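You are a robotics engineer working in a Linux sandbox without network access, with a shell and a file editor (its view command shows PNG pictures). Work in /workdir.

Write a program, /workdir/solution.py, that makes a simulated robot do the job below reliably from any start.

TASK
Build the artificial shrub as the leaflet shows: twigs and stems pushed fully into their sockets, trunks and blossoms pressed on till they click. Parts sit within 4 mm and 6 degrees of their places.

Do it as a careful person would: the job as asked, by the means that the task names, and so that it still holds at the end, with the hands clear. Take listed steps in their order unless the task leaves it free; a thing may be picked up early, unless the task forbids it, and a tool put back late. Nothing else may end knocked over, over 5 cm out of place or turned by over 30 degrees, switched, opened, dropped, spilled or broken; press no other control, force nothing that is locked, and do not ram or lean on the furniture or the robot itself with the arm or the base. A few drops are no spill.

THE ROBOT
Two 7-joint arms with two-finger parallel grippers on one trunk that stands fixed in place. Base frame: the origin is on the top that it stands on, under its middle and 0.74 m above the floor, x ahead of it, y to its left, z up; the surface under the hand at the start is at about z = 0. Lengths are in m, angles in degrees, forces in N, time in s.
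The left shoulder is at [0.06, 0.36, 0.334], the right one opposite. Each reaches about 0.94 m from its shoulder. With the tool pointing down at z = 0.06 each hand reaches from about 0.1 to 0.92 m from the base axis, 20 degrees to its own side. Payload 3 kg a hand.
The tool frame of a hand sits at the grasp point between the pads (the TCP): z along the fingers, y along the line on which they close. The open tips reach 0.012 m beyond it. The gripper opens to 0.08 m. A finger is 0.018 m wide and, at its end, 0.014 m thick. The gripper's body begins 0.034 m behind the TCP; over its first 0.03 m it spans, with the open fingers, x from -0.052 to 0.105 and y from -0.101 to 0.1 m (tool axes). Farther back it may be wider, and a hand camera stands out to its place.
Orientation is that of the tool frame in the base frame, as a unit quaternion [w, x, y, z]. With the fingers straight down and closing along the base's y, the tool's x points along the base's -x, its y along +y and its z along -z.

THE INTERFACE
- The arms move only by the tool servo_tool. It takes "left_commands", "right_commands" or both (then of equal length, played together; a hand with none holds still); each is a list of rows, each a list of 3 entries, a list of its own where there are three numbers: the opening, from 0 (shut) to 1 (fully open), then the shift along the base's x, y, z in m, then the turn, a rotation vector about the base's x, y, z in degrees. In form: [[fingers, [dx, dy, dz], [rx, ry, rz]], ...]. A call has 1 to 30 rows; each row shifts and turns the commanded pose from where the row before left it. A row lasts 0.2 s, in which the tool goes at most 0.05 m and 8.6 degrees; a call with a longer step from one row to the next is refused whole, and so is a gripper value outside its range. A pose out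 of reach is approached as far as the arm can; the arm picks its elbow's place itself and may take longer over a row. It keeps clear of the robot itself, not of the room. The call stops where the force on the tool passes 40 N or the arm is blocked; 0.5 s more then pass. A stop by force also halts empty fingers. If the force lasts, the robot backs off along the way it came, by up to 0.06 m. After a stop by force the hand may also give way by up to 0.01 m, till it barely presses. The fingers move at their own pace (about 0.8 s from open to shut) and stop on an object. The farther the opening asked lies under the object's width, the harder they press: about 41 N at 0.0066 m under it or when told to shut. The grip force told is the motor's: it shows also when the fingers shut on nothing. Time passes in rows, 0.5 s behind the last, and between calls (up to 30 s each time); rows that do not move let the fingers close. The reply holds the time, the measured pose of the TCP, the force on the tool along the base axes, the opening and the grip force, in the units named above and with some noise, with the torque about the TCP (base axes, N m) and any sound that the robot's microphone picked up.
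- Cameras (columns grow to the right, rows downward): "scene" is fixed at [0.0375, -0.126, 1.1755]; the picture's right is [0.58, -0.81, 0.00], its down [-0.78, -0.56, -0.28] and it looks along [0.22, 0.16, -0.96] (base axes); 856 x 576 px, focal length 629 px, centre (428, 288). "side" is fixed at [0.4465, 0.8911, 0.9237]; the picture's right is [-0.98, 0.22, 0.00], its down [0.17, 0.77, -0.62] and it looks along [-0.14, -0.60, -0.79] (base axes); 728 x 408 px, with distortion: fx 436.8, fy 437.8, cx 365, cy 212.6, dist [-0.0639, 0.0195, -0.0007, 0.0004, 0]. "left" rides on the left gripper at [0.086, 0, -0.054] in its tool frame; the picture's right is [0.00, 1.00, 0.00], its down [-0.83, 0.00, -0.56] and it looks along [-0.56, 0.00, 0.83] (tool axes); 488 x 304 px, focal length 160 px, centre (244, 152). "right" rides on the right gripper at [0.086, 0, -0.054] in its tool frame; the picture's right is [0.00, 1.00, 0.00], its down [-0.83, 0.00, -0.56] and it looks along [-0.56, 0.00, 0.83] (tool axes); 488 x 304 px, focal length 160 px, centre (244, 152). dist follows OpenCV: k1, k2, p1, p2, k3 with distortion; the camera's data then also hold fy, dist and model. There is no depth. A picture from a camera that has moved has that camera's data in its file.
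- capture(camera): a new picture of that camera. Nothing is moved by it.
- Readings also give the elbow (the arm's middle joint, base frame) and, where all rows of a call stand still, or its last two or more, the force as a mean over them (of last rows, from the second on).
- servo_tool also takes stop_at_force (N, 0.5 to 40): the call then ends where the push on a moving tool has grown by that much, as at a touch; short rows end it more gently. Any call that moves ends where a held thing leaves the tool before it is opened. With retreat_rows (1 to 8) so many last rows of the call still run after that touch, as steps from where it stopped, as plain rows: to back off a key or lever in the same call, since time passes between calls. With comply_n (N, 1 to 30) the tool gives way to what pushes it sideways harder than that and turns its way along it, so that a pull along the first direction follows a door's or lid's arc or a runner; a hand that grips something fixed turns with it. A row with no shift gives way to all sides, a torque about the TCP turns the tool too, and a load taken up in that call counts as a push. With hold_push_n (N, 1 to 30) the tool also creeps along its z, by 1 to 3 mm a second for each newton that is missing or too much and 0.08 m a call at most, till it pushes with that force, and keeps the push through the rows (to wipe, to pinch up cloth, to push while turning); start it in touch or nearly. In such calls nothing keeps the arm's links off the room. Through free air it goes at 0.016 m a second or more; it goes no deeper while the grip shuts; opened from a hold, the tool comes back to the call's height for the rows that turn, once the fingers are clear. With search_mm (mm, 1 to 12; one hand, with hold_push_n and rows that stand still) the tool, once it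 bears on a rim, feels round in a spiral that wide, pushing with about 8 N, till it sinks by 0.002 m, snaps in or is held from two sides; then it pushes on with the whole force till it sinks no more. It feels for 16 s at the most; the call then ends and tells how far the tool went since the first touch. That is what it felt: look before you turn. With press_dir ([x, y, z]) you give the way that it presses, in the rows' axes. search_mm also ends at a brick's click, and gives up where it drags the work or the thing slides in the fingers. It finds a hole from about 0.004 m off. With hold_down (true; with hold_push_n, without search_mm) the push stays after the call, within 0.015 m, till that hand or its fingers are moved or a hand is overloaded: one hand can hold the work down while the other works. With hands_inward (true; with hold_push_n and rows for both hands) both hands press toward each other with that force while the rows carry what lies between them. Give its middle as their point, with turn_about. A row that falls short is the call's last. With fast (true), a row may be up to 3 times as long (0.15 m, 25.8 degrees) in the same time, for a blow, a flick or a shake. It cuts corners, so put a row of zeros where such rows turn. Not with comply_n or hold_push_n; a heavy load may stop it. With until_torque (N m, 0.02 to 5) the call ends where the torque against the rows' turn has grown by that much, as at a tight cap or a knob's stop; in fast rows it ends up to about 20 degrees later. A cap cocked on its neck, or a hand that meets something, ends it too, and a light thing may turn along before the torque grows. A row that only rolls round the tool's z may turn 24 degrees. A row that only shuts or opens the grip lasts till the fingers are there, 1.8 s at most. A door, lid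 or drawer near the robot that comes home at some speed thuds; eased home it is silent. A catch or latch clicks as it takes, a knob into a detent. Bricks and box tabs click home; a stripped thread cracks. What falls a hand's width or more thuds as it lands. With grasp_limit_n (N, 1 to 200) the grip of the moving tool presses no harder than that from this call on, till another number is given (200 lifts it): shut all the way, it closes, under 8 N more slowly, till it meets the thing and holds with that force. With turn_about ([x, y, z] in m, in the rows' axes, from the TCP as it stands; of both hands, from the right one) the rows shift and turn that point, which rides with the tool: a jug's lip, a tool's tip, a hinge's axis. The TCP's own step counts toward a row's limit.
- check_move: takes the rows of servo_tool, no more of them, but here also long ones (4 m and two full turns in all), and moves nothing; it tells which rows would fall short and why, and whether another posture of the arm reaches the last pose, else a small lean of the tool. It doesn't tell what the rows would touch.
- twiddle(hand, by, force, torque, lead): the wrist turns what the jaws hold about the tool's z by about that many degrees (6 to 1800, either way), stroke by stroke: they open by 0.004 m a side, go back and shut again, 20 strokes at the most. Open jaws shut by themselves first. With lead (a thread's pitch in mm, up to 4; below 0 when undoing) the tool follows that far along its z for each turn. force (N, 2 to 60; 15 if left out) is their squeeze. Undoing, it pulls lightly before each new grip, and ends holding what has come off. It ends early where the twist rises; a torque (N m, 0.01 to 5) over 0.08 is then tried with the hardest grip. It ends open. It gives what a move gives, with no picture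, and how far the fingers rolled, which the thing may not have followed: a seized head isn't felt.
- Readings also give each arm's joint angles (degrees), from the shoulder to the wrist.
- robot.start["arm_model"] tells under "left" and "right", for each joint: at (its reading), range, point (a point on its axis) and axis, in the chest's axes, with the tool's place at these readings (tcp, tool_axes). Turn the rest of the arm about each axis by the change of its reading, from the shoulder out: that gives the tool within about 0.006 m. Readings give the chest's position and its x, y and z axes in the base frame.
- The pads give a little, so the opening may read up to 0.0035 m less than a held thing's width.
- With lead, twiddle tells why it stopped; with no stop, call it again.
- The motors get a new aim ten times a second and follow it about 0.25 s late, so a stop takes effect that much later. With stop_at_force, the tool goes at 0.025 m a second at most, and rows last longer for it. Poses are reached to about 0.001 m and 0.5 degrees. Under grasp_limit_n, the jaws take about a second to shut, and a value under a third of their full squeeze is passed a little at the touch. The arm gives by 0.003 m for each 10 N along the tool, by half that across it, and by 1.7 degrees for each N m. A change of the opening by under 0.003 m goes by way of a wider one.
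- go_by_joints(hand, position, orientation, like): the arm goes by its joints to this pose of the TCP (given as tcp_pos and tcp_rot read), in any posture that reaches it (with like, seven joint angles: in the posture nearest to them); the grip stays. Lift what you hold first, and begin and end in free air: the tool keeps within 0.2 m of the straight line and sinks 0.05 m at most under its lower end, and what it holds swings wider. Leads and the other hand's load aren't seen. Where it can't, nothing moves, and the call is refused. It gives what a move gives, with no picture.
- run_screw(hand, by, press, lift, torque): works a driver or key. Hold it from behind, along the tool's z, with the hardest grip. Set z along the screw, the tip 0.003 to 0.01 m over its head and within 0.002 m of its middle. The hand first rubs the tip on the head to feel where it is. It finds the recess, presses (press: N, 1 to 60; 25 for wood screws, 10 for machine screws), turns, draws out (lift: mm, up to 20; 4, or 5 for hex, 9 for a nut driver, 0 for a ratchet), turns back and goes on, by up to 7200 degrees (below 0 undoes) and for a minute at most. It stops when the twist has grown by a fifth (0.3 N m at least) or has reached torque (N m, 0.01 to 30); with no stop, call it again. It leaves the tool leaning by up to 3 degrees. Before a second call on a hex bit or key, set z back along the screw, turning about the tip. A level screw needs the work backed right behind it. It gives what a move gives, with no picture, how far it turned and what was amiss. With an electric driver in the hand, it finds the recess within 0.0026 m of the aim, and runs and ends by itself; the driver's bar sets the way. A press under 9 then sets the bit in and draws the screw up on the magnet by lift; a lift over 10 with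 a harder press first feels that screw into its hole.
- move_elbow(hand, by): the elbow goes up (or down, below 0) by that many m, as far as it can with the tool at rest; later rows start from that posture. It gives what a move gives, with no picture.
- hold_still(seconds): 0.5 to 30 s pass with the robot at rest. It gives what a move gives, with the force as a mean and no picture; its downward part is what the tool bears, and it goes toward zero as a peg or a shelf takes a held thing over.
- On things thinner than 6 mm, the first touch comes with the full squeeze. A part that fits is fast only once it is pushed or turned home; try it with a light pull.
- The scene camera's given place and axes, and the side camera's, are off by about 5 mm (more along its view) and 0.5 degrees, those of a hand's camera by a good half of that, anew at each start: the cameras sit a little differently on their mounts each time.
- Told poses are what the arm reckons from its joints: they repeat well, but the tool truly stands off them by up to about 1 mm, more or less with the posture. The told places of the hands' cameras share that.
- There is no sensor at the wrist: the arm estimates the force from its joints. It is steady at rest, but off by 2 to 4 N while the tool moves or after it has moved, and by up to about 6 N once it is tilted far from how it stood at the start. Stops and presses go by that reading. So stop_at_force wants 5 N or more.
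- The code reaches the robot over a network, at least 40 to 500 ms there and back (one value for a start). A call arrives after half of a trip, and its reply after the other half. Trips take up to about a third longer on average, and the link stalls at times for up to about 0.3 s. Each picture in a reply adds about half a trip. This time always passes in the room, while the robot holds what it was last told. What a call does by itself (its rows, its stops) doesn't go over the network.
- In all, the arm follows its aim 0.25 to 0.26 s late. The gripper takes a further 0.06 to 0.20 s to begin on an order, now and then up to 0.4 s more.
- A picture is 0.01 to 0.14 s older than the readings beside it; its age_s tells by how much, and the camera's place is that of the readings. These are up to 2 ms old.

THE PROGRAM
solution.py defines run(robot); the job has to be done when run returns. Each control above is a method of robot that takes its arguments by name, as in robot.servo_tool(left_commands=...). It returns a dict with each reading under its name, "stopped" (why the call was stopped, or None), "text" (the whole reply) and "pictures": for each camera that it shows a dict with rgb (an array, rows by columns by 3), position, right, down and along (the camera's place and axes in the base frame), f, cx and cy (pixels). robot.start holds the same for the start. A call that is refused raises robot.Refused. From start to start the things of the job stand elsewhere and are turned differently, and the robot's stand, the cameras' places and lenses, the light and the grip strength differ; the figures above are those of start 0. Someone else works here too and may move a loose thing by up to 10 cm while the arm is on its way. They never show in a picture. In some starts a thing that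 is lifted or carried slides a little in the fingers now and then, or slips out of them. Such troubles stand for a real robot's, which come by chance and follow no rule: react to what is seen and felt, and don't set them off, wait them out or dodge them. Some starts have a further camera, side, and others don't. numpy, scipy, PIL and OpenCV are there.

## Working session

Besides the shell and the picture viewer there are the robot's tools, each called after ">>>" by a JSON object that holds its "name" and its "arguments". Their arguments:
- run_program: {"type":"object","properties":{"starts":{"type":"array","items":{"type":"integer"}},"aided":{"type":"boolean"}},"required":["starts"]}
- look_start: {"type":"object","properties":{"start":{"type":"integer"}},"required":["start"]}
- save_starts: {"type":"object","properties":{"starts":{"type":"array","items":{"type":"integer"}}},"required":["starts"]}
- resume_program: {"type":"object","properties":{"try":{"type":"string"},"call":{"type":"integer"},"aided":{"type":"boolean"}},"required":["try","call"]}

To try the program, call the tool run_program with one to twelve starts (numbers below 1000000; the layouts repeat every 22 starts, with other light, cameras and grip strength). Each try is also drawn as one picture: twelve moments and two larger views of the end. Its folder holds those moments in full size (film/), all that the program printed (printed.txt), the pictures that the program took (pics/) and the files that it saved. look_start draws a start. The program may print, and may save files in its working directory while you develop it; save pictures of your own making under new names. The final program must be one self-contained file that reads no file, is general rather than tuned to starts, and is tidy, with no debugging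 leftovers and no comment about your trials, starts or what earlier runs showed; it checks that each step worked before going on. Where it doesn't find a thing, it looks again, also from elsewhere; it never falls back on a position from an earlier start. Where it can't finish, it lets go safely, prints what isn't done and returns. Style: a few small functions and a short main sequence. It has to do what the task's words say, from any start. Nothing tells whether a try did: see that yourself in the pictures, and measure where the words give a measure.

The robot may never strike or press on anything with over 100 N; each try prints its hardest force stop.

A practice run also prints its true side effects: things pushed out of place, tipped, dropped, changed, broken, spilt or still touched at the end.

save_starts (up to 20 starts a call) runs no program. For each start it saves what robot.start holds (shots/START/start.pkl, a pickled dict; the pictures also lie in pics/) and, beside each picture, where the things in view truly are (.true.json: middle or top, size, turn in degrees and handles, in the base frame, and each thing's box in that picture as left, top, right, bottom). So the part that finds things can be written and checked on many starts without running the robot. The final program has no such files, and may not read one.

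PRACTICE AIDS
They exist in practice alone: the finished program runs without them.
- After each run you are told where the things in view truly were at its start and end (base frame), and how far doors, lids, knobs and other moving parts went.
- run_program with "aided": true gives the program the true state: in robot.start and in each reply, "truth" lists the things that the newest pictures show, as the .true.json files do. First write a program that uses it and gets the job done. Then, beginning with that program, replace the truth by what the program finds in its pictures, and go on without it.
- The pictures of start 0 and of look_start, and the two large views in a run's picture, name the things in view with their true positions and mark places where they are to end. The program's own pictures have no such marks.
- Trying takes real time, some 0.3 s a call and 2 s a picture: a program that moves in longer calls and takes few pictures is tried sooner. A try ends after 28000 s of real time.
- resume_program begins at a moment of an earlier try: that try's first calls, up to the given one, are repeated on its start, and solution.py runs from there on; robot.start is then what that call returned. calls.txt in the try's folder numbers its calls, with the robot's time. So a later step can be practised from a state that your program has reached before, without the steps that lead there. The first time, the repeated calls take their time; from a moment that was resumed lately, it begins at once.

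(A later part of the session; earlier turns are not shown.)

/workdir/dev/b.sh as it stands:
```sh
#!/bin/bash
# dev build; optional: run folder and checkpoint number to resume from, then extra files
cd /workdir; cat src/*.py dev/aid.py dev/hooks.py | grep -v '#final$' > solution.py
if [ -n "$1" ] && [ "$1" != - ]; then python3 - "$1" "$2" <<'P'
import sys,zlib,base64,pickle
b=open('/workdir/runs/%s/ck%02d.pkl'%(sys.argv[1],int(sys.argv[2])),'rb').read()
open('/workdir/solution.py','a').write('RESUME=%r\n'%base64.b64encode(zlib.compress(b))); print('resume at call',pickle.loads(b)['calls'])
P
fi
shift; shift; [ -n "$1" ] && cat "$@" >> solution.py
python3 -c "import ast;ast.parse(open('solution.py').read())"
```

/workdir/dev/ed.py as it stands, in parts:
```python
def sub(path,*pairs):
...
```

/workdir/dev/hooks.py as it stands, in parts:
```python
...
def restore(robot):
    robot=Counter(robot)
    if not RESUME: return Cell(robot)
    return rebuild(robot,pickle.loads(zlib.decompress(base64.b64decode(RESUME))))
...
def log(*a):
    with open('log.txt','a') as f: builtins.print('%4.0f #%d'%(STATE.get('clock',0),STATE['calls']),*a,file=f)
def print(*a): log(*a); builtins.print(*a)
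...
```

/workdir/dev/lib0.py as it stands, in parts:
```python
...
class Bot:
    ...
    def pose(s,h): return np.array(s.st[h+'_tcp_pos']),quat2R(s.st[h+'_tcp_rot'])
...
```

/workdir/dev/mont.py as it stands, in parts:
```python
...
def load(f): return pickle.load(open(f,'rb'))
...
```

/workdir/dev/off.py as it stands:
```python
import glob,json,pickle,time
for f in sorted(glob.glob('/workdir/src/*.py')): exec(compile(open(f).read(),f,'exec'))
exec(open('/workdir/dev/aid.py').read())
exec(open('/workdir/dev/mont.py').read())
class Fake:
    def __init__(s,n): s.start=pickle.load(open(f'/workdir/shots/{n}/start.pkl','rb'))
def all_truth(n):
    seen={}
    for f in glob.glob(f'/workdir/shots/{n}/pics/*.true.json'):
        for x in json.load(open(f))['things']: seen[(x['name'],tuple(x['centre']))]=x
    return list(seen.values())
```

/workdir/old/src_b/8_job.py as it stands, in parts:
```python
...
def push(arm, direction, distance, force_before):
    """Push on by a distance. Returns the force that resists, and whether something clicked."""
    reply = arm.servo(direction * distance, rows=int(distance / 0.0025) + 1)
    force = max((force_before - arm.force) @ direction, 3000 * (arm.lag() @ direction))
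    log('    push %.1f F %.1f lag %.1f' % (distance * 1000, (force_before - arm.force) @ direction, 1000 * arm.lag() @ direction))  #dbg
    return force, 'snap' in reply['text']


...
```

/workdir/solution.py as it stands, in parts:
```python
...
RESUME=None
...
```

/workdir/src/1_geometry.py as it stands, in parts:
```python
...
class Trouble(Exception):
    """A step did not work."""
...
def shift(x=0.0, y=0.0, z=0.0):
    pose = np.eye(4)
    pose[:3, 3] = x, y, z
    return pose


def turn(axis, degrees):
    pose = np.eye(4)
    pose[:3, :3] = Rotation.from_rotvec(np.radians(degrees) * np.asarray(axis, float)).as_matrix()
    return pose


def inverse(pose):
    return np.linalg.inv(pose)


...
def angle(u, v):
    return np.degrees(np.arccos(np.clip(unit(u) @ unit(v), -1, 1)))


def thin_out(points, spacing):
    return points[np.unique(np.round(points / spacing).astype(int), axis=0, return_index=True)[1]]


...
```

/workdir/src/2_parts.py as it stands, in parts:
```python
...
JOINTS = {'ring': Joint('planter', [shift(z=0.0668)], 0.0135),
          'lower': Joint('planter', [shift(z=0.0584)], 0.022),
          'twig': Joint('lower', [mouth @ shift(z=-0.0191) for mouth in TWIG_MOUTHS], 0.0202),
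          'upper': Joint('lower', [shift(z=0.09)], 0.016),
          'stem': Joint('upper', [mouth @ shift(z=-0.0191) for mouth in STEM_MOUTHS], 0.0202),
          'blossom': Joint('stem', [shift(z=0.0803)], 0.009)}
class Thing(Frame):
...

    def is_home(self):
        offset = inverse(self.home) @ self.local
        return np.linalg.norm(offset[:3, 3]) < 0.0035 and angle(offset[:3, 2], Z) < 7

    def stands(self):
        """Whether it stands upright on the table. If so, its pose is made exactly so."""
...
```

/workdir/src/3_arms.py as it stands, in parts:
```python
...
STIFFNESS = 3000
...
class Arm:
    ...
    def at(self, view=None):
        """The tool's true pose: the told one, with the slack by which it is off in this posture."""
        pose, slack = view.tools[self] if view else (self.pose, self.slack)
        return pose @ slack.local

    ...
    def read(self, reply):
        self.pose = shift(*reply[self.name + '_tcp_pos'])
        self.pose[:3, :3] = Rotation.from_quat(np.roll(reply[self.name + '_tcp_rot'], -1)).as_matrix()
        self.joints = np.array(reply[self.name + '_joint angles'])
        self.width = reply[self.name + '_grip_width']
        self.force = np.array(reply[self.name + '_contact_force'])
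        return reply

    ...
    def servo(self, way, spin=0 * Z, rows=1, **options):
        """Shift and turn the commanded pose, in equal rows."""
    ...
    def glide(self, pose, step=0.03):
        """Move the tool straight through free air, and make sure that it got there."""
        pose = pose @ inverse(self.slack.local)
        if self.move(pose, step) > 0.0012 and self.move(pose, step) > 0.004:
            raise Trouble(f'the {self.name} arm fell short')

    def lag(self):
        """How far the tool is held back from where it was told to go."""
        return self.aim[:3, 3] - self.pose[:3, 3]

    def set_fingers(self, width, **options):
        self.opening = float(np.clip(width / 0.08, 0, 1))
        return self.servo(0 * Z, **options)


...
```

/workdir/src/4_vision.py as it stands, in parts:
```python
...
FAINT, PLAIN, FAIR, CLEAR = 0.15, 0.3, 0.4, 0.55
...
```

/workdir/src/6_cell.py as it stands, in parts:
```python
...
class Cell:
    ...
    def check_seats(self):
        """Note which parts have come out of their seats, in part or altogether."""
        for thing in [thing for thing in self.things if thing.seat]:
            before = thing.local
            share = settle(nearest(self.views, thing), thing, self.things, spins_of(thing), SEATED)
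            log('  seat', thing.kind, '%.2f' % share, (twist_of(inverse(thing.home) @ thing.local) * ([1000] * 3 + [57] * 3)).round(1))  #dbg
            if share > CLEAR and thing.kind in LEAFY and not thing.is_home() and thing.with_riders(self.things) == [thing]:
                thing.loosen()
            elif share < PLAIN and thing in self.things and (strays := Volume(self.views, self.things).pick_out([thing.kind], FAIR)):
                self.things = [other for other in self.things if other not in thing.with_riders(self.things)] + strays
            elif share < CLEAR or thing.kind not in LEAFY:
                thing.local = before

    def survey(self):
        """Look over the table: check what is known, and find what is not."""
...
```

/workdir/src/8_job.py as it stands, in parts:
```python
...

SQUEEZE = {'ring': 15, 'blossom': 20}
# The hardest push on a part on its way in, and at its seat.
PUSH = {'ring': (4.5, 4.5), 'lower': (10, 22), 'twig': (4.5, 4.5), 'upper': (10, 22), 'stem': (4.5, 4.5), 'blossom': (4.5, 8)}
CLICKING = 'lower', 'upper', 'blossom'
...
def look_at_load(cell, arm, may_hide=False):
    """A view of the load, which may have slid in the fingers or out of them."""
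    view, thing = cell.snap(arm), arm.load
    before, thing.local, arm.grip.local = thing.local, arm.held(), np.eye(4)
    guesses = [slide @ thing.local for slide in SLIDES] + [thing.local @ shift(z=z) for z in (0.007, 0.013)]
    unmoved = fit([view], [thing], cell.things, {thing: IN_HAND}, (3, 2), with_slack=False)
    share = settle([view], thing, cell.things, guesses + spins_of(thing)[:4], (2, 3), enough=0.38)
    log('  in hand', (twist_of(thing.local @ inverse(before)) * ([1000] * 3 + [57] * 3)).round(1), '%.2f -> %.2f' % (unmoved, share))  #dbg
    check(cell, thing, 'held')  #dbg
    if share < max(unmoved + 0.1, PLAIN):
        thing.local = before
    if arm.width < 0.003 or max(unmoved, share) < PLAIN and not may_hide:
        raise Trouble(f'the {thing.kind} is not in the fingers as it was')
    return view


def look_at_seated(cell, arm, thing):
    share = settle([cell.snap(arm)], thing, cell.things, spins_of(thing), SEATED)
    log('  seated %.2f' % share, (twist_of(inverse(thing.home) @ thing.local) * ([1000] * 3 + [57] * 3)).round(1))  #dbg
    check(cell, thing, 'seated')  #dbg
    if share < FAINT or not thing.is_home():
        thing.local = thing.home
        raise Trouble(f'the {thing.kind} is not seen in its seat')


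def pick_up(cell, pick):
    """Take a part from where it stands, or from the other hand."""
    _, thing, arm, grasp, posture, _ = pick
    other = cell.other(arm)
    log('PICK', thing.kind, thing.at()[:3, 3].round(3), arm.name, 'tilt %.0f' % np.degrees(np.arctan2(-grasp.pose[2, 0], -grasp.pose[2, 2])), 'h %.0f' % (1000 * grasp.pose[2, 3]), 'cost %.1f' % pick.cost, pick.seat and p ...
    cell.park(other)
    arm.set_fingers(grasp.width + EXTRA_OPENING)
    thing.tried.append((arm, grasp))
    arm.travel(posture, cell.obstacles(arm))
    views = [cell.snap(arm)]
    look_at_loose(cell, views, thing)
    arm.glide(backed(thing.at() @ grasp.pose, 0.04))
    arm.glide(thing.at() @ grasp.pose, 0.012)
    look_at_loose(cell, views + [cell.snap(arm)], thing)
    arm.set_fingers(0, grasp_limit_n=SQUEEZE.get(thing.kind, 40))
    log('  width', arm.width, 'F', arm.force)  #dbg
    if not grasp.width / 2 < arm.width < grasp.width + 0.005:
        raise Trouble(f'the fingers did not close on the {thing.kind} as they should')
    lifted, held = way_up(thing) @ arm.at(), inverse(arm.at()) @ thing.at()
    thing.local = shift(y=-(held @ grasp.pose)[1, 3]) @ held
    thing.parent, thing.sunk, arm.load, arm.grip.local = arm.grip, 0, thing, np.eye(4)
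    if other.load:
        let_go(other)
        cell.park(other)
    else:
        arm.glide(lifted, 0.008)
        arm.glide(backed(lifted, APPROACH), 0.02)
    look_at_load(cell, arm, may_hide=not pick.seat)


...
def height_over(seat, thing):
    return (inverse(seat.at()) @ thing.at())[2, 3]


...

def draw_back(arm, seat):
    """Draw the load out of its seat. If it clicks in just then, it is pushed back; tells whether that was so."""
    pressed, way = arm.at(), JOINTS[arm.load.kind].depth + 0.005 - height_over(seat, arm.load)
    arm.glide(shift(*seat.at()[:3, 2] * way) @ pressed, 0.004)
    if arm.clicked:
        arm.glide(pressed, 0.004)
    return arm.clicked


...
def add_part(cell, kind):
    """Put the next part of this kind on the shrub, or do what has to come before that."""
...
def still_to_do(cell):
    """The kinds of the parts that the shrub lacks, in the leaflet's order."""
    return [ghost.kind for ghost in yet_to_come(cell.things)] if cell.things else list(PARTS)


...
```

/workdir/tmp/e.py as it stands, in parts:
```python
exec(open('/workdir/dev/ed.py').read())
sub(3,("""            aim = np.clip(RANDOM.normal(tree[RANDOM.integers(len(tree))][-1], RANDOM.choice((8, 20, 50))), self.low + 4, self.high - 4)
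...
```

```bash
cd /workdir && cp -r src old/src_i; grep -h "CHECKPOINT 1[1-4]\|PICK blossom" runs/073_start97/log.txt runs/073_start85/log.txt | cut -c1-150; cat dev/drop0.py | head -40
```

```text
 243 #177 PICK blossom [ 0.165 -0.074 -0.   ] left tilt 0 h 19 cost 0.2 None
 283 #203 PICK blossom [ 0.166  0.033 -0.   ] right tilt 0 h 19 cost 0.3 None
 675 #538 CHECKPOINT 11 call 538
 675 #538 PICK blossom [0.51 0.4  0.  ] left tilt 0 h 19 cost 0.2 [ 0.  -0.8  0.6]
 717 #569 CHECKPOINT 12 call 569
 717 #569 PICK blossom [ 0.453 -0.419 -0.   ] right tilt 0 h 19 cost 0.0 [-0.   0.8  0.6]
 758 #601 CHECKPOINT 13 call 601
 758 #601 PICK blossom [ 0.33  -0.533  0.   ] right tilt -15 h 19 cost 0.1 [-0.  0.  1.]
 207 #142 PICK blossom [ 0.119  0.046 -0.   ] left tilt -45 h 22 cost 4.3 None
 596 #475 CHECKPOINT 11 call 475
 596 #475 PICK blossom [ 0.444 -0.344 -0.   ] right tilt -15 h 19 cost 0.3 [-0.   0.8  0.6]
 639 #507 CHECKPOINT 12 call 507
 639 #507 PICK blossom [0.57 0.23 0.  ] left tilt 0 h 19 cost -0.1 [ 0.  -0.8  0.6]
 678 #539 CHECKPOINT 13 call 539
 678 #539 PICK blossom [ 0.228 -0.198 -0.   ] left tilt 0 h 19 cost -0.4 [-0.  0.  1.]
# dataset: drop one part of each kind, then survey
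def run(robot):
    cell=restore(robot); cell.survey(); g=np.random.default_rng(int(1e4*abs(cell.arms[0].camera.local[1,3])*100))
    for kind in PARTS+('twig','blossom'):
        try:
            ts=cell.loose(kind); pick=ts and easiest_pick(cell,ts[g.integers(len(ts))],BY_TOP[:3])
            if not pick: continue
            pick_up(cell,pick); arm=pick.arm; ob=cell.obstacles(arm)
            for _ in range(60):
                T=shift(g.uniform(.2,.5),cell.all('planter')[0].local[1,3]+g.uniform(-.4,.4),g.uniform(.12,.3))@turn(Z,g.uniform(0,360))@turn(Y,g.uniform(0,50))@inverse(arm.held())
                p=arm.plan([T],arm.own_balls(),ob,.03)
                if p: break
            arm.travel(p.posture,ob); t=arm.load; log('DROP',kind,t.at()[:3,3]); arm.set_fingers(.08); cell.things.remove(t); arm.load=None
            arm.glide(shift(z=.1)@arm.at())
        except Trouble as t: print(t); empty_hands(cell)
    for _ in range(2):
        cell.fly_over()
```

```bash
cd /workdir && cat > dev/x_click.py <<'E'
# experiment: blossoms pushed on with an injected lean; remedies tried in turn
_press=press_home; _rock=rock; TRIALS=list(TRIALS); NOW={}
def regrip(arm,inward):
    arm.servo(-arm.lag())
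    arm.set_fingers(arm.width+0.006)
    arm.set_fingers(0,grasp_limit_n=20); log('    regripped',arm.width,arm.force,arm.clicked)
    f0=arm.force
    for _ in range(5):
        if arm.clicked or STIFFNESS*arm.lag()@inward>8: break
        arm.servo(inward*0.0012); log('    after regrip F %.1f lag %.1f'%((f0-arm.force)@inward,1000*arm.lag()@inward))
def rock(arm,inward):
    for name in NOW.pop('ways',['rock']):
        if not arm.clicked:
            {'rock':_rock,'regrip':regrip}[name](arm,inward); log('RESULT',name,arm.clicked)
def press_home(arm,seat):
    if TRIALS and NOW.get('thing') is not arm.load:
        e,ax,ways=TRIALS.pop(0); NOW.update(thing=arm.load,ways=ways)
        inward=-seat.at()[:3,2]; side=arm.pose[:3,1]; foot=shift(*arm.load.at()[:3,3])
        arm.glide(foot@turn(side if ax=='y' else np.cross(side,inward),e)@inverse(foot)@arm.at())
        log('TRIAL',e,ax,ways,seat.at()[:3,2].round(1))
    r=_press(arm,seat); log('RESULT press',r); return r
def run(robot):
    cell=restore(robot); cell.survey()
    try:
        while still_to_do(cell): add_part(cell,'blossom')
    except Trouble as t: print(t)
E
cat > dev/xc.sh <<'E'
#!/bin/bash
echo "TRIALS=$3" > /workdir/tmp/tr.py; bash /workdir/dev/b.sh $1 $2 /workdir/tmp/tr.py /workdir/dev/x_click.py
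E
bash dev/xc.sh 073_start97 11 "[(7,'y',['regrip','rock']),(7,'x',['regrip','rock']),(-10,'x',['regrip','rock'])]"
```

```text
resume at call 538
```

>>> {"name": "resume_program", "arguments": {"try": "073_start97", "call": 538}}

```text
start 97: the program ran to its end; ended at 813 s after 116 calls; force stops 0; side effects: none; picture: runs/074_start97/film.png
truly, at the start (base frame, m): green moss ring middle [0.453, -0.29, 0.008], turned 10.0 degrees; leafy twig middle [0.385, 0.488, 0.076], turned -146.0 degrees; leafy twig middle [0.551, 0.251, 0.076], turned 120.0 degrees; leafy twig middle [0.46, -0.06, 0.076], turned -94.0 degrees; leafy twig middle [0.37, 0.082, 0.086], turned -45.0 degrees; flower stem middle [0.212, -0.21, 0.045], turned -11.0 degrees; flower stem middle [0.356, -0.298, 0.055], turned -49.0 degrees; flower stem middle [0.135, -0.486, 0.045], turned 144.0 degrees; long lower trunk middle [0.257, 0.343, 0.053], turned -108.0 degrees; short upper trunk middle [0.144, 0.195, 0.04], turned 59.0 degrees; pink camellia blossom middle [0.166, 0.033, 0.015], turned 161.0 degrees; pink camellia blossom middle [0.165, -0.074, 0.015], turned -27.0 degrees; pink camellia blossom middle [0.452, -0.418, 0.015], turned 45.0 degrees; stem block middle [0.356, -0.298, 0.013], turned -94.0 degrees; leaflet middle [0.607, -0.362, 0.133], turned -88.0 degrees; weighted white planter middle [0.32, -0.05, 0.04], turned -90.0 degrees
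truly, at the end (base frame, m): green moss ring middle [0.319, -0.05, 0.074], turned 14.0 degrees; leafy twig middle [0.397, -0.051, 0.179], turned -161.0 degrees; leafy twig middle [0.243, -0.049, 0.179], turned 49.0 degrees; leafy twig middle [0.32, -0.136, 0.136], turned -115.0 degrees; leafy twig middle [0.32, 0.036, 0.136], turned -5.0 degrees; flower stem middle [0.32, -0.001, 0.214], turned -108.0 degrees; flower stem middle [0.319, -0.099, 0.214], turned -24.0 degrees; flower stem middle [0.32, -0.05, 0.253], turned -136.0 degrees; long lower trunk middle [0.32, -0.05, 0.111], turned -90.0 degrees; short upper trunk middle [0.32, -0.05, 0.188], turned 90.0 degrees; pink camellia blossom middle [0.32, -0.05, 0.303], turned -57.0 degrees; pink camellia blossom middle [0.318, -0.138, 0.246], turned 104.0 degrees; pink camellia blossom middle [0.32, 0.038, 0.246], turned 64.0 degrees; weighted white planter middle [0.32, -0.05, 0.04], turned -90.0 degrees; trunk block middle [0.24, 0.18, 0.015], turned -90.0 degrees; stem block middle [0.356, -0.298, 0.013], turned -94.0 degrees
```

```bash
cd /workdir; grep -v "settle\|measured\|in hand\|CHECK" runs/074_start97/log.txt | cut -c1-120 | awk '!/push to/ || /push to -?[0-2]\./'
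```

```text
   0 #538 PICK blossom [0.51 0.4  0.  ] left tilt 15 h 19 cost 0.2 [ 0.  -0.8  0.6]
 700 #550   width 0.0446 F [-1.1  0.6  0.9]
 716 #564 TRIAL 7 y ['regrip', 'rock'] [-0.  -0.8  0.6]
 719 #568     push to 2.0 F 1.1 lag 0.5
 720 #569     push to 1.1 F 1.8 lag 1.1
 721 #570     push to 0.4 F 5.9 lag 1.9
 722 #571     push to 0.2 F 6.7 lag 3.2
 722 #571   ended at 0.2 True
 725 #574     regripped 0.0443 [ 2.   1.7 -1.6] False
 726 #575     after regrip F 2.0 lag 0.3
 727 #576     after regrip F 2.4 lag 0.6
 727 #577       reply servo_tool heard: snap
 727 #577     after regrip F 2.8 lag 0.7
 727 #577 RESULT regrip True
 727 #577 RESULT press True
 730 #580   seated 0.47 [ 0.2 -0.1 -0.3  0.1  0.9  2. ]
 730 #580 PICK blossom [ 0.453 -0.419 -0.   ] right tilt 0 h 19 cost 0.0 [-0.   0.8  0.6]
 748 #591   width 0.0443 F [-0.5  0.5  1.8]
 760 #603 TRIAL 7 x ['regrip', 'rock'] [0.  0.8 0.6]
 763 #607     push to 1.6 F 1.0 lag 0.2
 764 #608     push to 0.8 F 2.7 lag 0.9
 764 #609     push to 0.2 F 6.1 lag 1.9
 766 #610     push to -0.3 F 9.2 lag 3.0
 766 #610   ended at -0.3 True
 769 #613     regripped 0.0443 [0.3 2.  2.1] False
 770 #614       reply servo_tool heard: snap
 770 #614     after regrip F 1.0 lag -0.6
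 770 #614 RESULT regrip True
 770 #614 RESULT press True
 772 #617   seated 0.62 [-0.2  0.9  0.2  0.1 -3.   3.5]
 772 #617 PICK blossom [ 0.33  -0.533  0.   ] right tilt -15 h 19 cost 0.1 [-0.  0.  1.]
 787 #627   width 0.0443 F [ 1.3 -0.9  1.3]
 801 #640 TRIAL -10 x ['regrip', 'rock'] [0. 0. 1.]
 804 #644     push to 1.6 F 2.5 lag 0.1
 805 #645     push to 0.5 F 2.2 lag 0.6
 806 #646     push to 0.3 F 5.0 lag 1.8
 806 #647     push to 0.1 F 8.2 lag 3.2
 806 #647   ended at 0.1 True
 810 #650     regripped 0.044 [-0.9 -1.   2.9] False
 811 #651       reply servo_tool heard: snap
 811 #651     after regrip F -1.2 lag -0.2
 811 #651 RESULT regrip True
 811 #651 RESULT press True
 813 #654   seated 0.50 [ 0.4 -0.1 -0.   0.5  2.  -1. ]
```

```bash
cd /workdir && bash dev/xc.sh 073_start97 11 "[(-13,'x',['regrip','rock']),(-14,'y',['regrip','rock']),(15,'y',['regrip','rock'])]"
```

```text
resume at call 538
```

>>> {"name": "resume_program", "arguments": {"try": "073_start97", "call": 538}}

```text
start 97: the program ran to its end; ended at 810 s after 111 calls; force stops 0; side effects: none; picture: runs/075_start97/film.png
truly, at the start (base frame, m): green moss ring middle [0.453, -0.29, 0.008], turned 10.0 degrees; leafy twig middle [0.385, 0.488, 0.076], turned -146.0 degrees; leafy twig middle [0.551, 0.251, 0.076], turned 120.0 degrees; leafy twig middle [0.46, -0.06, 0.076], turned -94.0 degrees; leafy twig middle [0.37, 0.082, 0.086], turned -45.0 degrees; flower stem middle [0.212, -0.21, 0.045], turned -11.0 degrees; flower stem middle [0.356, -0.298, 0.055], turned -49.0 degrees; flower stem middle [0.135, -0.486, 0.045], turned 144.0 degrees; long lower trunk middle [0.257, 0.343, 0.053], turned -108.0 degrees; short upper trunk middle [0.144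, 0.195, 0.04], turned 59.0 degrees; pink camellia blossom middle [0.166, 0.033, 0.015], turned 161.0 degrees; pink camellia blossom middle [0.165, -0.074, 0.015], turned -27.0 degrees; pink camellia blossom middle [0.452, -0.418, 0.015], turned 45.0 degrees; stem block middle [0.356, -0.298, 0.013], turned -94.0 degrees; leaflet middle [0.607, -0.362, 0.133], turned -88.0 degrees; weighted white planter middle [0.32, -0.05, 0.04], turned -90.0 degrees
truly, at the end (base frame, m): green moss ring middle [0.319, -0.05, 0.074], turned 14.0 degrees; leafy twig middle [0.397, -0.051, 0.179], turned -161.0 degrees; leafy twig middle [0.243, -0.049, 0.179], turned 49.0 degrees; leafy twig middle [0.32, -0.136, 0.136], turned -115.0 degrees; leafy twig middle [0.32, 0.036, 0.136], turned -5.0 degrees; flower stem middle [0.32, -0.001, 0.214], turned -107.0 degrees; flower stem middle [0.319, -0.099, 0.214], turned -24.0 degrees; flower stem middle [0.32, -0.05, 0.253], turned -135.0 degrees; long lower trunk middle [0.32, -0.05, 0.111], turned -90.0 degrees; short upper trunk middle [0.32, -0.05, 0.188], turned 90.0 degrees; pink camellia blossom middle [0.32, -0.05, 0.303], turned -101.0 degrees; pink camellia blossom middle [0.318, -0.138, 0.246], turned 84.0 degrees; pink camellia blossom middle [0.321, 0.038, 0.246], turned 62.0 degrees; weighted white planter middle [0.32, -0.05, 0.04], turned -90.0 degrees; trunk block middle [0.24, 0.18, 0.015], turned -90.0 degrees; twig block middle [0.37, 0.22, 0.013], turned -90.0 degrees
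```

```bash
cd /workdir && grep -v "settle\|measured\|in hand\|CHECK\|width" runs/075_start97/log.txt | cut -c1-120 | awk '!/push to/'; bash dev/xc.sh 073_start98 14 "[(0,'x',['regrip','rock'])]"; sed -i "s/for name in NOW.pop('ways',\['rock'\])/for name in NOW.get('ways')/" solution.py dev/x_click.py
```

```text
   0 #538 PICK blossom [0.51 0.4  0.  ] left tilt 15 h 19 cost 0.2 [ 0.  -0.8  0.6]
 717 #564 TRIAL -13 x ['regrip', 'rock'] [-0.  -0.8  0.6]
 722 #570   ended at 1.4 True
 725 #573     regripped 0.044 [ 2.3  2.  -1.2] False
 726 #574       reply servo_tool heard: snap
 726 #574     after regrip F 1.2 lag 0.0
 726 #574 RESULT regrip True
 726 #574 RESULT press True
 729 #577   seated 0.50 [ 0.1 -0.1 -0.1  0.2  1.2  0.7]
 729 #577 PICK blossom [ 0.453 -0.419 -0.   ] right tilt 0 h 19 cost 0.0 [-0.   0.8  0.6]
 761 #601 TRIAL -14 y ['regrip', 'rock'] [0.  0.8 0.6]
 766 #607   ended at 0.2 True
 769 #610     regripped 0.0443 [-0.6  1.7  2. ] False
 770 #611     after regrip F 2.4 lag 0.8
 771 #612       reply servo_tool heard: snap
 771 #612     after regrip F 3.1 lag 1.1
 771 #612 RESULT regrip True
 771 #612 RESULT press True
 773 #615   seated 0.53 [-0.1  0.1  0.  -0.6 -0.3 -2. ]
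 773 #615 PICK blossom [ 0.33  -0.533  0.   ] right tilt -15 h 19 cost 0.1 [-0. -0.  1.]
 798 #636 TRIAL 15 y ['regrip', 'rock'] [0. 0. 1.]
 804 #642   ended at 1.1 True
 806 #645     regripped 0.044 [-1.5  0.   2.6] False
 807 #646       reply servo_tool heard: snap
 807 #646     after regrip F 0.3 lag 0.2
 807 #646 RESULT regrip True
 807 #646 RESULT press True
 810 #649   seated 0.47 [ 0.1  0.2  0.6 -1.4 -0.1  3.3]
resume at call 594
```

>>> {"name": "resume_program", "arguments": {"try": "073_start98", "call": 594}}

```text
start 98: the program ran to its end; ended at 796 s after 4 calls; force stops 0; side effects: none; picture: runs/076_start98/film.png
truly, at the start (base frame, m): green moss ring middle [0.208, -0.268, 0.008], turned 175.0 degrees; leafy twig middle [0.34, 0.342, 0.076], turned -133.0 degrees; leafy twig middle [0.516, 0.392, 0.076], turned 105.0 degrees; leafy twig middle [0.473, 0.24, 0.086], turned -41.0 degrees; leafy twig middle [0.479, 0.149, 0.086], turned -41.0 degrees; flower stem middle [0.239, -0.361, 0.045], turned -178.0 degrees; flower stem middle [0.497, -0.008, 0.045], turned -104.0 degrees; flower stem middle [0.129, -0.129, 0.045], turned -110.0 degrees; long lower trunk middle [0.179, 0.127, 0.053], turned -79.0 degrees; short upper trunk middle [0.137, 0.235, 0.04], turned 14.0 degrees; pink camellia blossom middle [0.255, -0.099, 0.015], turned 110.0 degrees; pink camellia blossom middle [0.177, -0.023, 0.015], turned -69.0 degrees; pink camellia blossom middle [0.406, -0.379, 0.015], turned -149.0 degrees; leaflet middle [0.614, -0.304, 0.133], turned -91.0 degrees; stem block middle [0.36, -0.19, 0.013], turned -90.0 degrees; twig block middle [0.47, 0.286, 0.013], turned -86.0 degrees
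truly, at the end (base frame, m): green moss ring middle [0.321, 0.05, 0.074], turned 75.0 degrees; leafy twig middle [0.398, 0.052, 0.179], turned -174.0 degrees; leafy twig middle [0.319, 0.136, 0.136], turned 17.0 degrees; leafy twig middle [0.243, 0.048, 0.179], turned 98.0 degrees; leafy twig middle [0.322, -0.036, 0.136], turned -112.0 degrees; flower stem middle [0.321, 0.051, 0.253], turned -148.0 degrees; flower stem middle [0.319, 0.099, 0.214], turned -71.0 degrees; flower stem middle [0.322, 0.001, 0.214], turned -103.0 degrees; long lower trunk middle [0.321, 0.05, 0.111], turned -89.0 degrees; short upper trunk middle [0.321, 0.05, 0.188], turned -88.0 degrees; pink camellia blossom middle [0.318, 0.138, 0.246], turned -164.0 degrees; pink camellia blossom middle [0.144, -0.257, 0.018], turned 62.0 degrees; pink camellia blossom middle [0.458, -0.444, 0.015], turned 140.0 degrees; leaflet middle [0.614, -0.304, 0.133], turned -91.0 degrees; stem block middle [0.36, -0.19, 0.013], turned -90.0 degrees; weighted white planter middle [0.321, 0.05, 0.04], turned -89.0 degrees
the blossom is not where it was
```

```bash
cd /workdir && grep -v "settle\|measured\|CHECK\|width" runs/076_start98/log.txt | cut -c1-120 | awk '!/push to/'
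```

```text
   0 #594 PICK blossom [ 0.42  -0.349  0.011] right tilt 45 h 22 cost 1.8 [ 0. -0.  1.]
 796 #598 the blossom is not where it was
```

```bash
cd /workdir && cat dev/ed.py && python3 - <<'E'
exec(open('/workdir/dev/ed.py').read())
sub(1,("def thin_out(points, spacing):", '''def is_near(a, b):
    """Whether two poses are much the same, but for a turn about their z."""
    return np.linalg.norm((a - b)[:3, 3]) < 0.0035 and angle(a[:3, 2], b[:3, 2]) < 7


def thin_out(points, spacing):'''))
sub(2,('''    def is_home(self):
        offset = inverse(self.home) @ self.local
        return np.linalg.norm(offset[:3, 3]) < 0.0035 and angle(offset[:3, 2], Z) < 7

''',''))
sub(6,("not thing.is_home() and","not is_near(thing.local, thing.home) and"))
s=open('src/8_job.py').read()
a=s.index('def rock('); b=s.index('def draw_back(')
s=s[:a]+'''def push(arm, seat):
    """Push the load along its seat's axis, step by step, till it clicks or stops. Tells whether it stopped at the bottom."""
    kind, inward, force_before = arm.load.kind, -seat.at()[:3, 2], arm.force
    told = height_over(seat, arm.load) - arm.lag() @ inward
    goals = np.r_[JOINTS[kind].depth - 0.001:0.004:-0.002, 0.003:-0.012:-0.0015]
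    for goal in goals[goals < told]:
        arm.servo(inward * (told - goal), rows=int((told - goal) / 0.0025) + 1)
        told, height = goal, height_over(seat, arm.load)
        log('    push to %.1f F %.1f lag %.1f' % (height * 1000, (force_before - arm.force) @ inward, 1000 * arm.lag() @ inward))  #dbg
        if max((force_before - arm.force) @ inward, STIFFNESS * arm.lag() @ inward) > PUSH[kind][int(height < 0.004)]:
            return abs(height) < 0.004
        if arm.clicked or height < -0.004:
            break
    return False


def press_home(arm, seat):
    """Push the load into its seat. Tells whether it went all the way, and clicked if it should.

    A part that leans does not click. It straightens in its seat when the fingers let it loose for a moment.
    """
    kind, arm.clicked = arm.load.kind, False
    at_bottom = push(arm, seat)
    log('  ended at %.1f' % (height_over(seat, arm.load) * 1000), at_bottom, arm.clicked)  #dbg
    if at_bottom and kind in CLICKING and not arm.clicked:
        arm.servo(-arm.lag())
        arm.set_fingers(arm.width + 0.006)
        arm.set_fingers(0, grasp_limit_n=SQUEEZE[kind])
        log('    regripped', arm.width, arm.clicked)  #dbg
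        push(arm, seat)
    return arm.clicked if kind in CLICKING else at_bottom


'''+s[b:]
open('src/8_job.py','w').write(s)
sub(8,("SQUEEZE = {'ring': 15, 'blossom': 20}","SQUEEZE = {'ring': 15, 'lower': 40, 'twig': 40, 'upper': 40, 'stem': 40, 'blossom': 20}"),
("SQUEEZE.get(thing.kind, 40)","SQUEEZE[thing.kind]"),
("not thing.is_home():","not is_near(thing.local, thing.home):"),
('''    """A view of the load, which may have slid in the fingers or out of them."""''',
 '''    """A view of the load, which may have slid in the fingers or out of them.

    Petals show a pose only roughly, so a blossom that has slid has to be taken afresh before it is put on.
    """'''),
('''    if share < max(unmoved + 0.1, PLAIN):
        thing.local = before
''','''    if share < max(unmoved + 0.1, PLAIN) or thing.kind == 'blossom' and is_near(thing.local, before):
        thing.local = before
    elif thing.kind == 'blossom' and not may_hide:
        raise Trouble('the blossom has slid in the fingers')
'''))
E
grep -n "is_home" src/*.py dev/hooks.py dev/sim.py; cat src/5_finding.py
```

```text
def sub(path,*pairs):
    path='/workdir/src/'+[f for f in __import__('os').listdir('/workdir/src') if f.startswith(str(path))][0]
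    s=open(path).read()
    for a,b in pairs:
        if isinstance(a,tuple): a=s[s.index(a[0]):s.index(a[1],s.index(a[0]))]
        assert s.count(a)==1,(path,a,s.count(a))
        s=s.replace(a,b)
    open(path,'w').write(s)
# ---------------------------------------------------------------- finding

CHANNELS = 'green', 'bark', 'pink', 'warm', 'ink'
TABLE = np.array([(-0.04, -0.8, -0.004), (0.7, 0.8, 0.172)])
STOCK = {'planter': 1, 'twig': 4, 'ring': 1, 'stem': 3, 'blossom': 3, 'twig block': 1, 'stem block': 1,
         'trunk block': 1, 'lower': 1, 'upper': 1, 'leaflet': 1}
USUAL_SCORE = {'planter': 0.75, 'twig': 0.42, 'ring': 0.75, 'stem': 0.45, 'blossom': 0.7, 'twig block': 0.75,
               'stem block': 0.75, 'trunk block': 0.75, 'lower': 0.48, 'upper': 0.52, 'leaflet': 0.35}
LOOK_ALIKES = {'twig': [turn(Z, 90) @ shift(z=z) for z in (-0.018, 0.018)], 'stem': [turn(Z, 90)], 'lower': [turn(Z, 90)],
               'blossom': [shift(z=0.036) @ DOWN]}


def template(kind):
    """Points on a thing and beside it, with the channel that each is looked up in and its weight."""
    channel_of = {'green': 0, 'brown': 3 if kind == 'planter' else 1, 'pink': 2, 'wood': 3, 'ink': 4}
    pieces = [(fill(corners, 0.004), channel_of[colour]) for colour, corners in SHAPES[kind] if colour in channel_of]
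    body = np.vstack([np.c_[points, np.full(len(points), channel)] for points, channel in pieces])
    if kind == 'blossom':
        body = body[body[:, 3] == 2]
    on = RANDOM.permutation(body)[:240]
    beside = body[RANDOM.integers(len(body), size=8000)]
    beside[:, :2] += 0.014 * CIRCLE[RANDOM.integers(12, size=8000)]
    beside = beside[cKDTree(body[:, :3]).query(beside[:, :3])[0] > 0.009][:160]
    weights = np.r_[np.full(len(on), 1 / len(on)), np.full(len(beside), -1 / len(beside))]
    return np.vstack([on, beside])[:, :3], np.vstack([on, beside])[:, 3].astype(int), weights


TEMPLATES = {kind: template(kind) for kind in SHAPES}


class Volume:
    """How much each place in a box looks like each colour, in all the views in which nothing known hides it."""
    STEP = 0.004

    def __init__(self, views, known):
        self.views, self.known = views, list(known)
        self.origin, self.size = TABLE[0], np.round((TABLE[1] - TABLE[0]) / self.STEP).astype(int)
        sums, seen = np.zeros((2, *self.size[::-1], 3), np.float32), np.zeros((*self.size[::-1], 1), np.uint8)
        for view in views:
            pieces, labels = view.draw(known)
            tops = [carry(thing.at(view), corners)[:, 2].max() if thing else 1 for _, thing, _, corners, _ in pieces]
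            cover = cv2.dilate(np.float32(tops + [-1])[labels[::2, ::2]], np.ones((3, 3)))
            layers = [np.log(view.colour(name) * 0.85 + 0.15) for name in CHANNELS] + [cover]
            images = cv2.merge(layers[:3]), cv2.merge(layers[3:])
            lens = np.c_[np.diag((view.focal, view.focal, 0))[:, :2], (*view.centre - 0.5, 1), 0 * Z]
            matrix = lens @ inverse(view.camera.at(view)) @ shift(*self.origin) @ np.diag((self.STEP,) * 3 + (1,))
            depth = matrix[2, 0] * np.arange(self.size[0]) + matrix[2, 1] * np.arange(self.size[1])[:, None]
            for k in range(self.size[2]):
                plane = np.c_[matrix[:, :2], matrix[:, 3] + k * matrix[:, 2]]
                cuts = [cv2.warpPerspective(image, plane, self.size[:2], flags=cv2.INTER_LINEAR | cv2.WARP_INVERSE_MAP,
                                            borderValue=(0, 0, 1)) for image in images]
                shown = np.uint8((depth + plane[2, 2] > 0.03) & (cuts[1][..., 2] < self.origin[2] + k * self.STEP))
                for total, cut in zip(sums[:, k], cuts):
                    cv2.accumulate(cut, total, shown)
                seen[k, ..., 0] += shown
        self.values = np.empty((*self.size[::-1], len(CHANNELS)), np.float16)
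        for k, count in enumerate(seen):
            logs = (np.dstack(sums[:, k])[..., :len(CHANNELS)] - 0.6) / (count + 0.3)
            self.values[k] = np.where(count > 1, (np.exp(logs) - 0.15) / 0.85, 0)
        for thing in known:
            self.erase(thing)

    def cells(self, points):
        index = np.clip(((points - self.origin) / self.STEP + 0.5).astype(int), 0, self.size - 1)
        return index[..., 2], index[..., 1], index[..., 0]

    def erase(self, thing):
        """Take out what a thing accounts for."""
        around = thin_out(thing.cloud(), self.STEP)[:, None] + np.mgrid[-1:2, -1:2, -1:2].reshape(3, -1).T * 0.006
        self.values[self.cells(around)] = 0

    def best_shift(self, things):
        """The shift over the table after which these things together fit best."""
        ways = np.mgrid[-0.12:0.12:self.STEP, -0.12:0.12:self.STEP, 0:1].reshape(3, -1).T
        return shift(*ways[sum(self.score(t.kind, t.at()[:3, :3], t.at()[:3, 3] + ways) for t in things).argmax()])

    def score(self, kind, turns, places):
        """How well the kind of thing fits at each of these poses."""
        points, channels, weights = TEMPLATES[kind]
        turns = np.broadcast_to(turns, (*places.shape, 3)).reshape(-1, 3, 3)
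        batches = zip(*(np.array_split(values, len(turns) // 100 + 1) for values in (turns, places.reshape(-1, 1, 3))))
        return np.concatenate([self.values[(*self.cells(points @ np.swapaxes(r, 1, 2) + p), channels)] @ weights
                               for r, p in batches]).reshape(places.shape[:-1])

    def search(self, kind, count=16000):
        """Different poses in which a kind of thing fits well and could rest on something, the best first, and its score."""
        def rest(turns, places, highest):
            """Move each pose to rest on the table or at most so high over it. Returns the scores, less for odd poses."""
            lowest = (turns[..., 2, :] @ corners.T).min(-1) + places[..., 2]
            places[..., 2] += np.clip(lowest, 0, highest) - lowest
            return self.score(kind, turns, places) - 0.03 * tumbles - 1.5 * np.clip(lowest, 0, highest)

        points, channels, weights = TEMPLATES[kind]
        main = np.bincount(channels[weights > 0]).argmax()
        anchors = points[(channels == main) & (weights > 0)]
        corners = thin_out(CORNERS[kind][ConvexHull(CORNERS[kind], qhull_options='QJ').vertices], 0.004)
        middle, highest = anchors.mean(0), 0.07 * (kind in PARTS)
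        hot = np.argwhere(self.values[..., main] > 0.4)[:, ::-1] * self.STEP + self.origin
        if not len(hot):
            return [], 0
        tumbles = (np.arange(count) % 4 > 0) & (kind in PARTS)
        turns = np.where(tumbles[:, None, None], Rotation.random(count, RANDOM).as_matrix(), about(Z, RANDOM.uniform(0, 7, count)))
        places = RANDOM.choice(hot, count) - np.einsum('nij,nj->ni', turns, RANDOM.choice(anchors, count))
        scores = rest(turns, places, highest * (np.arange(count) % 3 == 0))
        for step, scale in enumerate(np.geomspace(1, 0.08, 22)):
            keep = best_unlike(kind, turns, places + turns @ middle, scores, max(int(280 * 0.87 ** step), 36))
            turns, places, scores, tumbles = turns[keep], places[keep], scores[keep], tumbles[keep]
            noise = RANDOM.normal(0, scale, (2, 12, len(keep), 3))
            spins = noise[0] * np.where(tumbles[:, None], 0.3, Z * (0.4 if kind in PARTS else 0.12))
            new_turns = Rotation.from_rotvec(spins.reshape(-1, 3)).as_matrix().reshape(12, -1, 3, 3) @ turns
            new_places = places + (turns - new_turns) @ middle + noise[1] * 0.008
            new_scores = rest(new_turns, new_places, highest)
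            best = new_scores.argmax(0), np.arange(len(keep))
            better = new_scores[best] > scores
            for old, new in ((turns, new_turns), (places, new_places), (scores, new_scores)):
                old[better] = new[best][better]
        poses = np.tile(np.eye(4), (len(scores), 1, 1))
        poses[:, :3, :3], poses[:, :3, 3] = turns, places
        return [poses[i] for i in np.argsort(-scores) if scores[i] > 0.35 * USUAL_SCORE[kind]], scores.max()

    def confirm(self, kind, poses):
        """The thing at that one of the poses that the edges in the views bear out best, and its share."""
        tried = []
        for thing in (Thing(kind, pose) for pose in poses):
            views, things = nearest(self.views, thing), self.known + [thing]
            share = fit(views, [thing], things, {thing: (4, 6)}, (4, 3, 2), with_slack=False)
            tried.append((share * self.is_new(thing), thing, views, things))
            if tried[-1][0] > CLEAR:
                break
        log('   confirm', kind, np.round([t[0] for t in tried], 2))  #dbg
        _, thing, views, things = max(tried, key=lambda result: result[0])
        if kind == 'ring' and thing.local[2, 2] < 0:
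            thing.local = thing.local @ shift(z=0.0136) @ DOWN
        share = settle(views, thing, things, [thing.local @ change for change in LOOK_ALIKES.get(kind, ())], enough=1)
        return thing, share * self.is_new(thing)

    def is_new(self, thing):
        return all(np.linalg.norm(thing.middle() - other.middle()) > 0.014 for other in self.known)

    def pick_out(self, kinds, least_share):
        """Things of these kinds, the best fitting first."""
        found, best, kinds = [], {}, list(kinds)
        while kinds:
            best.update({kind: self.search(kind) for kind in dict.fromkeys(kinds) if kind not in best})
            kind = max(best, key=lambda k: best[k][1] / USUAL_SCORE[k])
            poses, score = best.pop(kind)
            if poses and kind in PARTS:
                thing, share = self.confirm(kind, poses)
            elif poses:
                thing, share = Thing(kind, poses[0]), score > 0.6 * USUAL_SCORE[kind]
            if not poses or share < least_share:
                kinds = [k for k in kinds if k != kind]
                continue
            kinds.remove(kind)
            found.append(thing)
            self.known.append(thing)
            self.erase(thing)
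            best = {k: (p, s) for k, (p, s) in best.items() if not p or self.score(k, p[0][:3, :3], p[0][:3, 3]) > s - 0.02}
        return found


def best_unlike(kind, turns, middles, scores, count):
    """Indices of the best scoring poses, leaving out those that are much like a better one, or too many at one place."""
    marks = [middles / 0.015, turns[..., 2] / 0.4]
    if kind not in SQUAT:
        marks.append((turns[..., :, None, 0] * turns[..., None, :, 0]).reshape(-1, 9) / 0.5)
    marks, order, kept = np.hstack(marks), np.argsort(-scores)[:4000], []
    while len(order) and len(kept) < count:
        kept.append(order[0])
        is_crowded = (np.linalg.norm(middles[kept] - middles[kept[-1]], axis=1) < 0.04).sum() >= count / 4
        order = order[np.linalg.norm(marks[order] - marks[kept[-1]], axis=1) > 1]
        order = order[np.linalg.norm(middles[order] - middles[kept[-1]], axis=1) >= 0.04 * is_crowded]
    return kept


def nearest(views, thing, count=6):
    """The views that show a thing from nearest by."""
    middle = thing.middle()
    showing = [view for view in views if view.inside(*view.project(middle))]
    return sorted(showing, key=lambda view: np.linalg.norm(view.camera.at(view)[:3, 3] - middle))[:count]
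```

```bash
cd /workdir && export OMP_NUM_THREADS=1 OPENBLAS_NUM_THREADS=1; bash dev/b.sh - - && timeout 300 python3 dev/sim.py 9 2>&1 | tail -5 | cut -c1-200; bash dev/b.sh - -; grep -c "^RESUME=b" solution.py
```

```text
9 ok 49s hops 131 path 60 riL0 loR15 twR0 >aside twR0 >aside blL0 (r66) >aside twR-15 twR15 twL-15 twL0 upR0 stL-15 (r106) stL0 stR45 blL15 blR0 blR0
0
```

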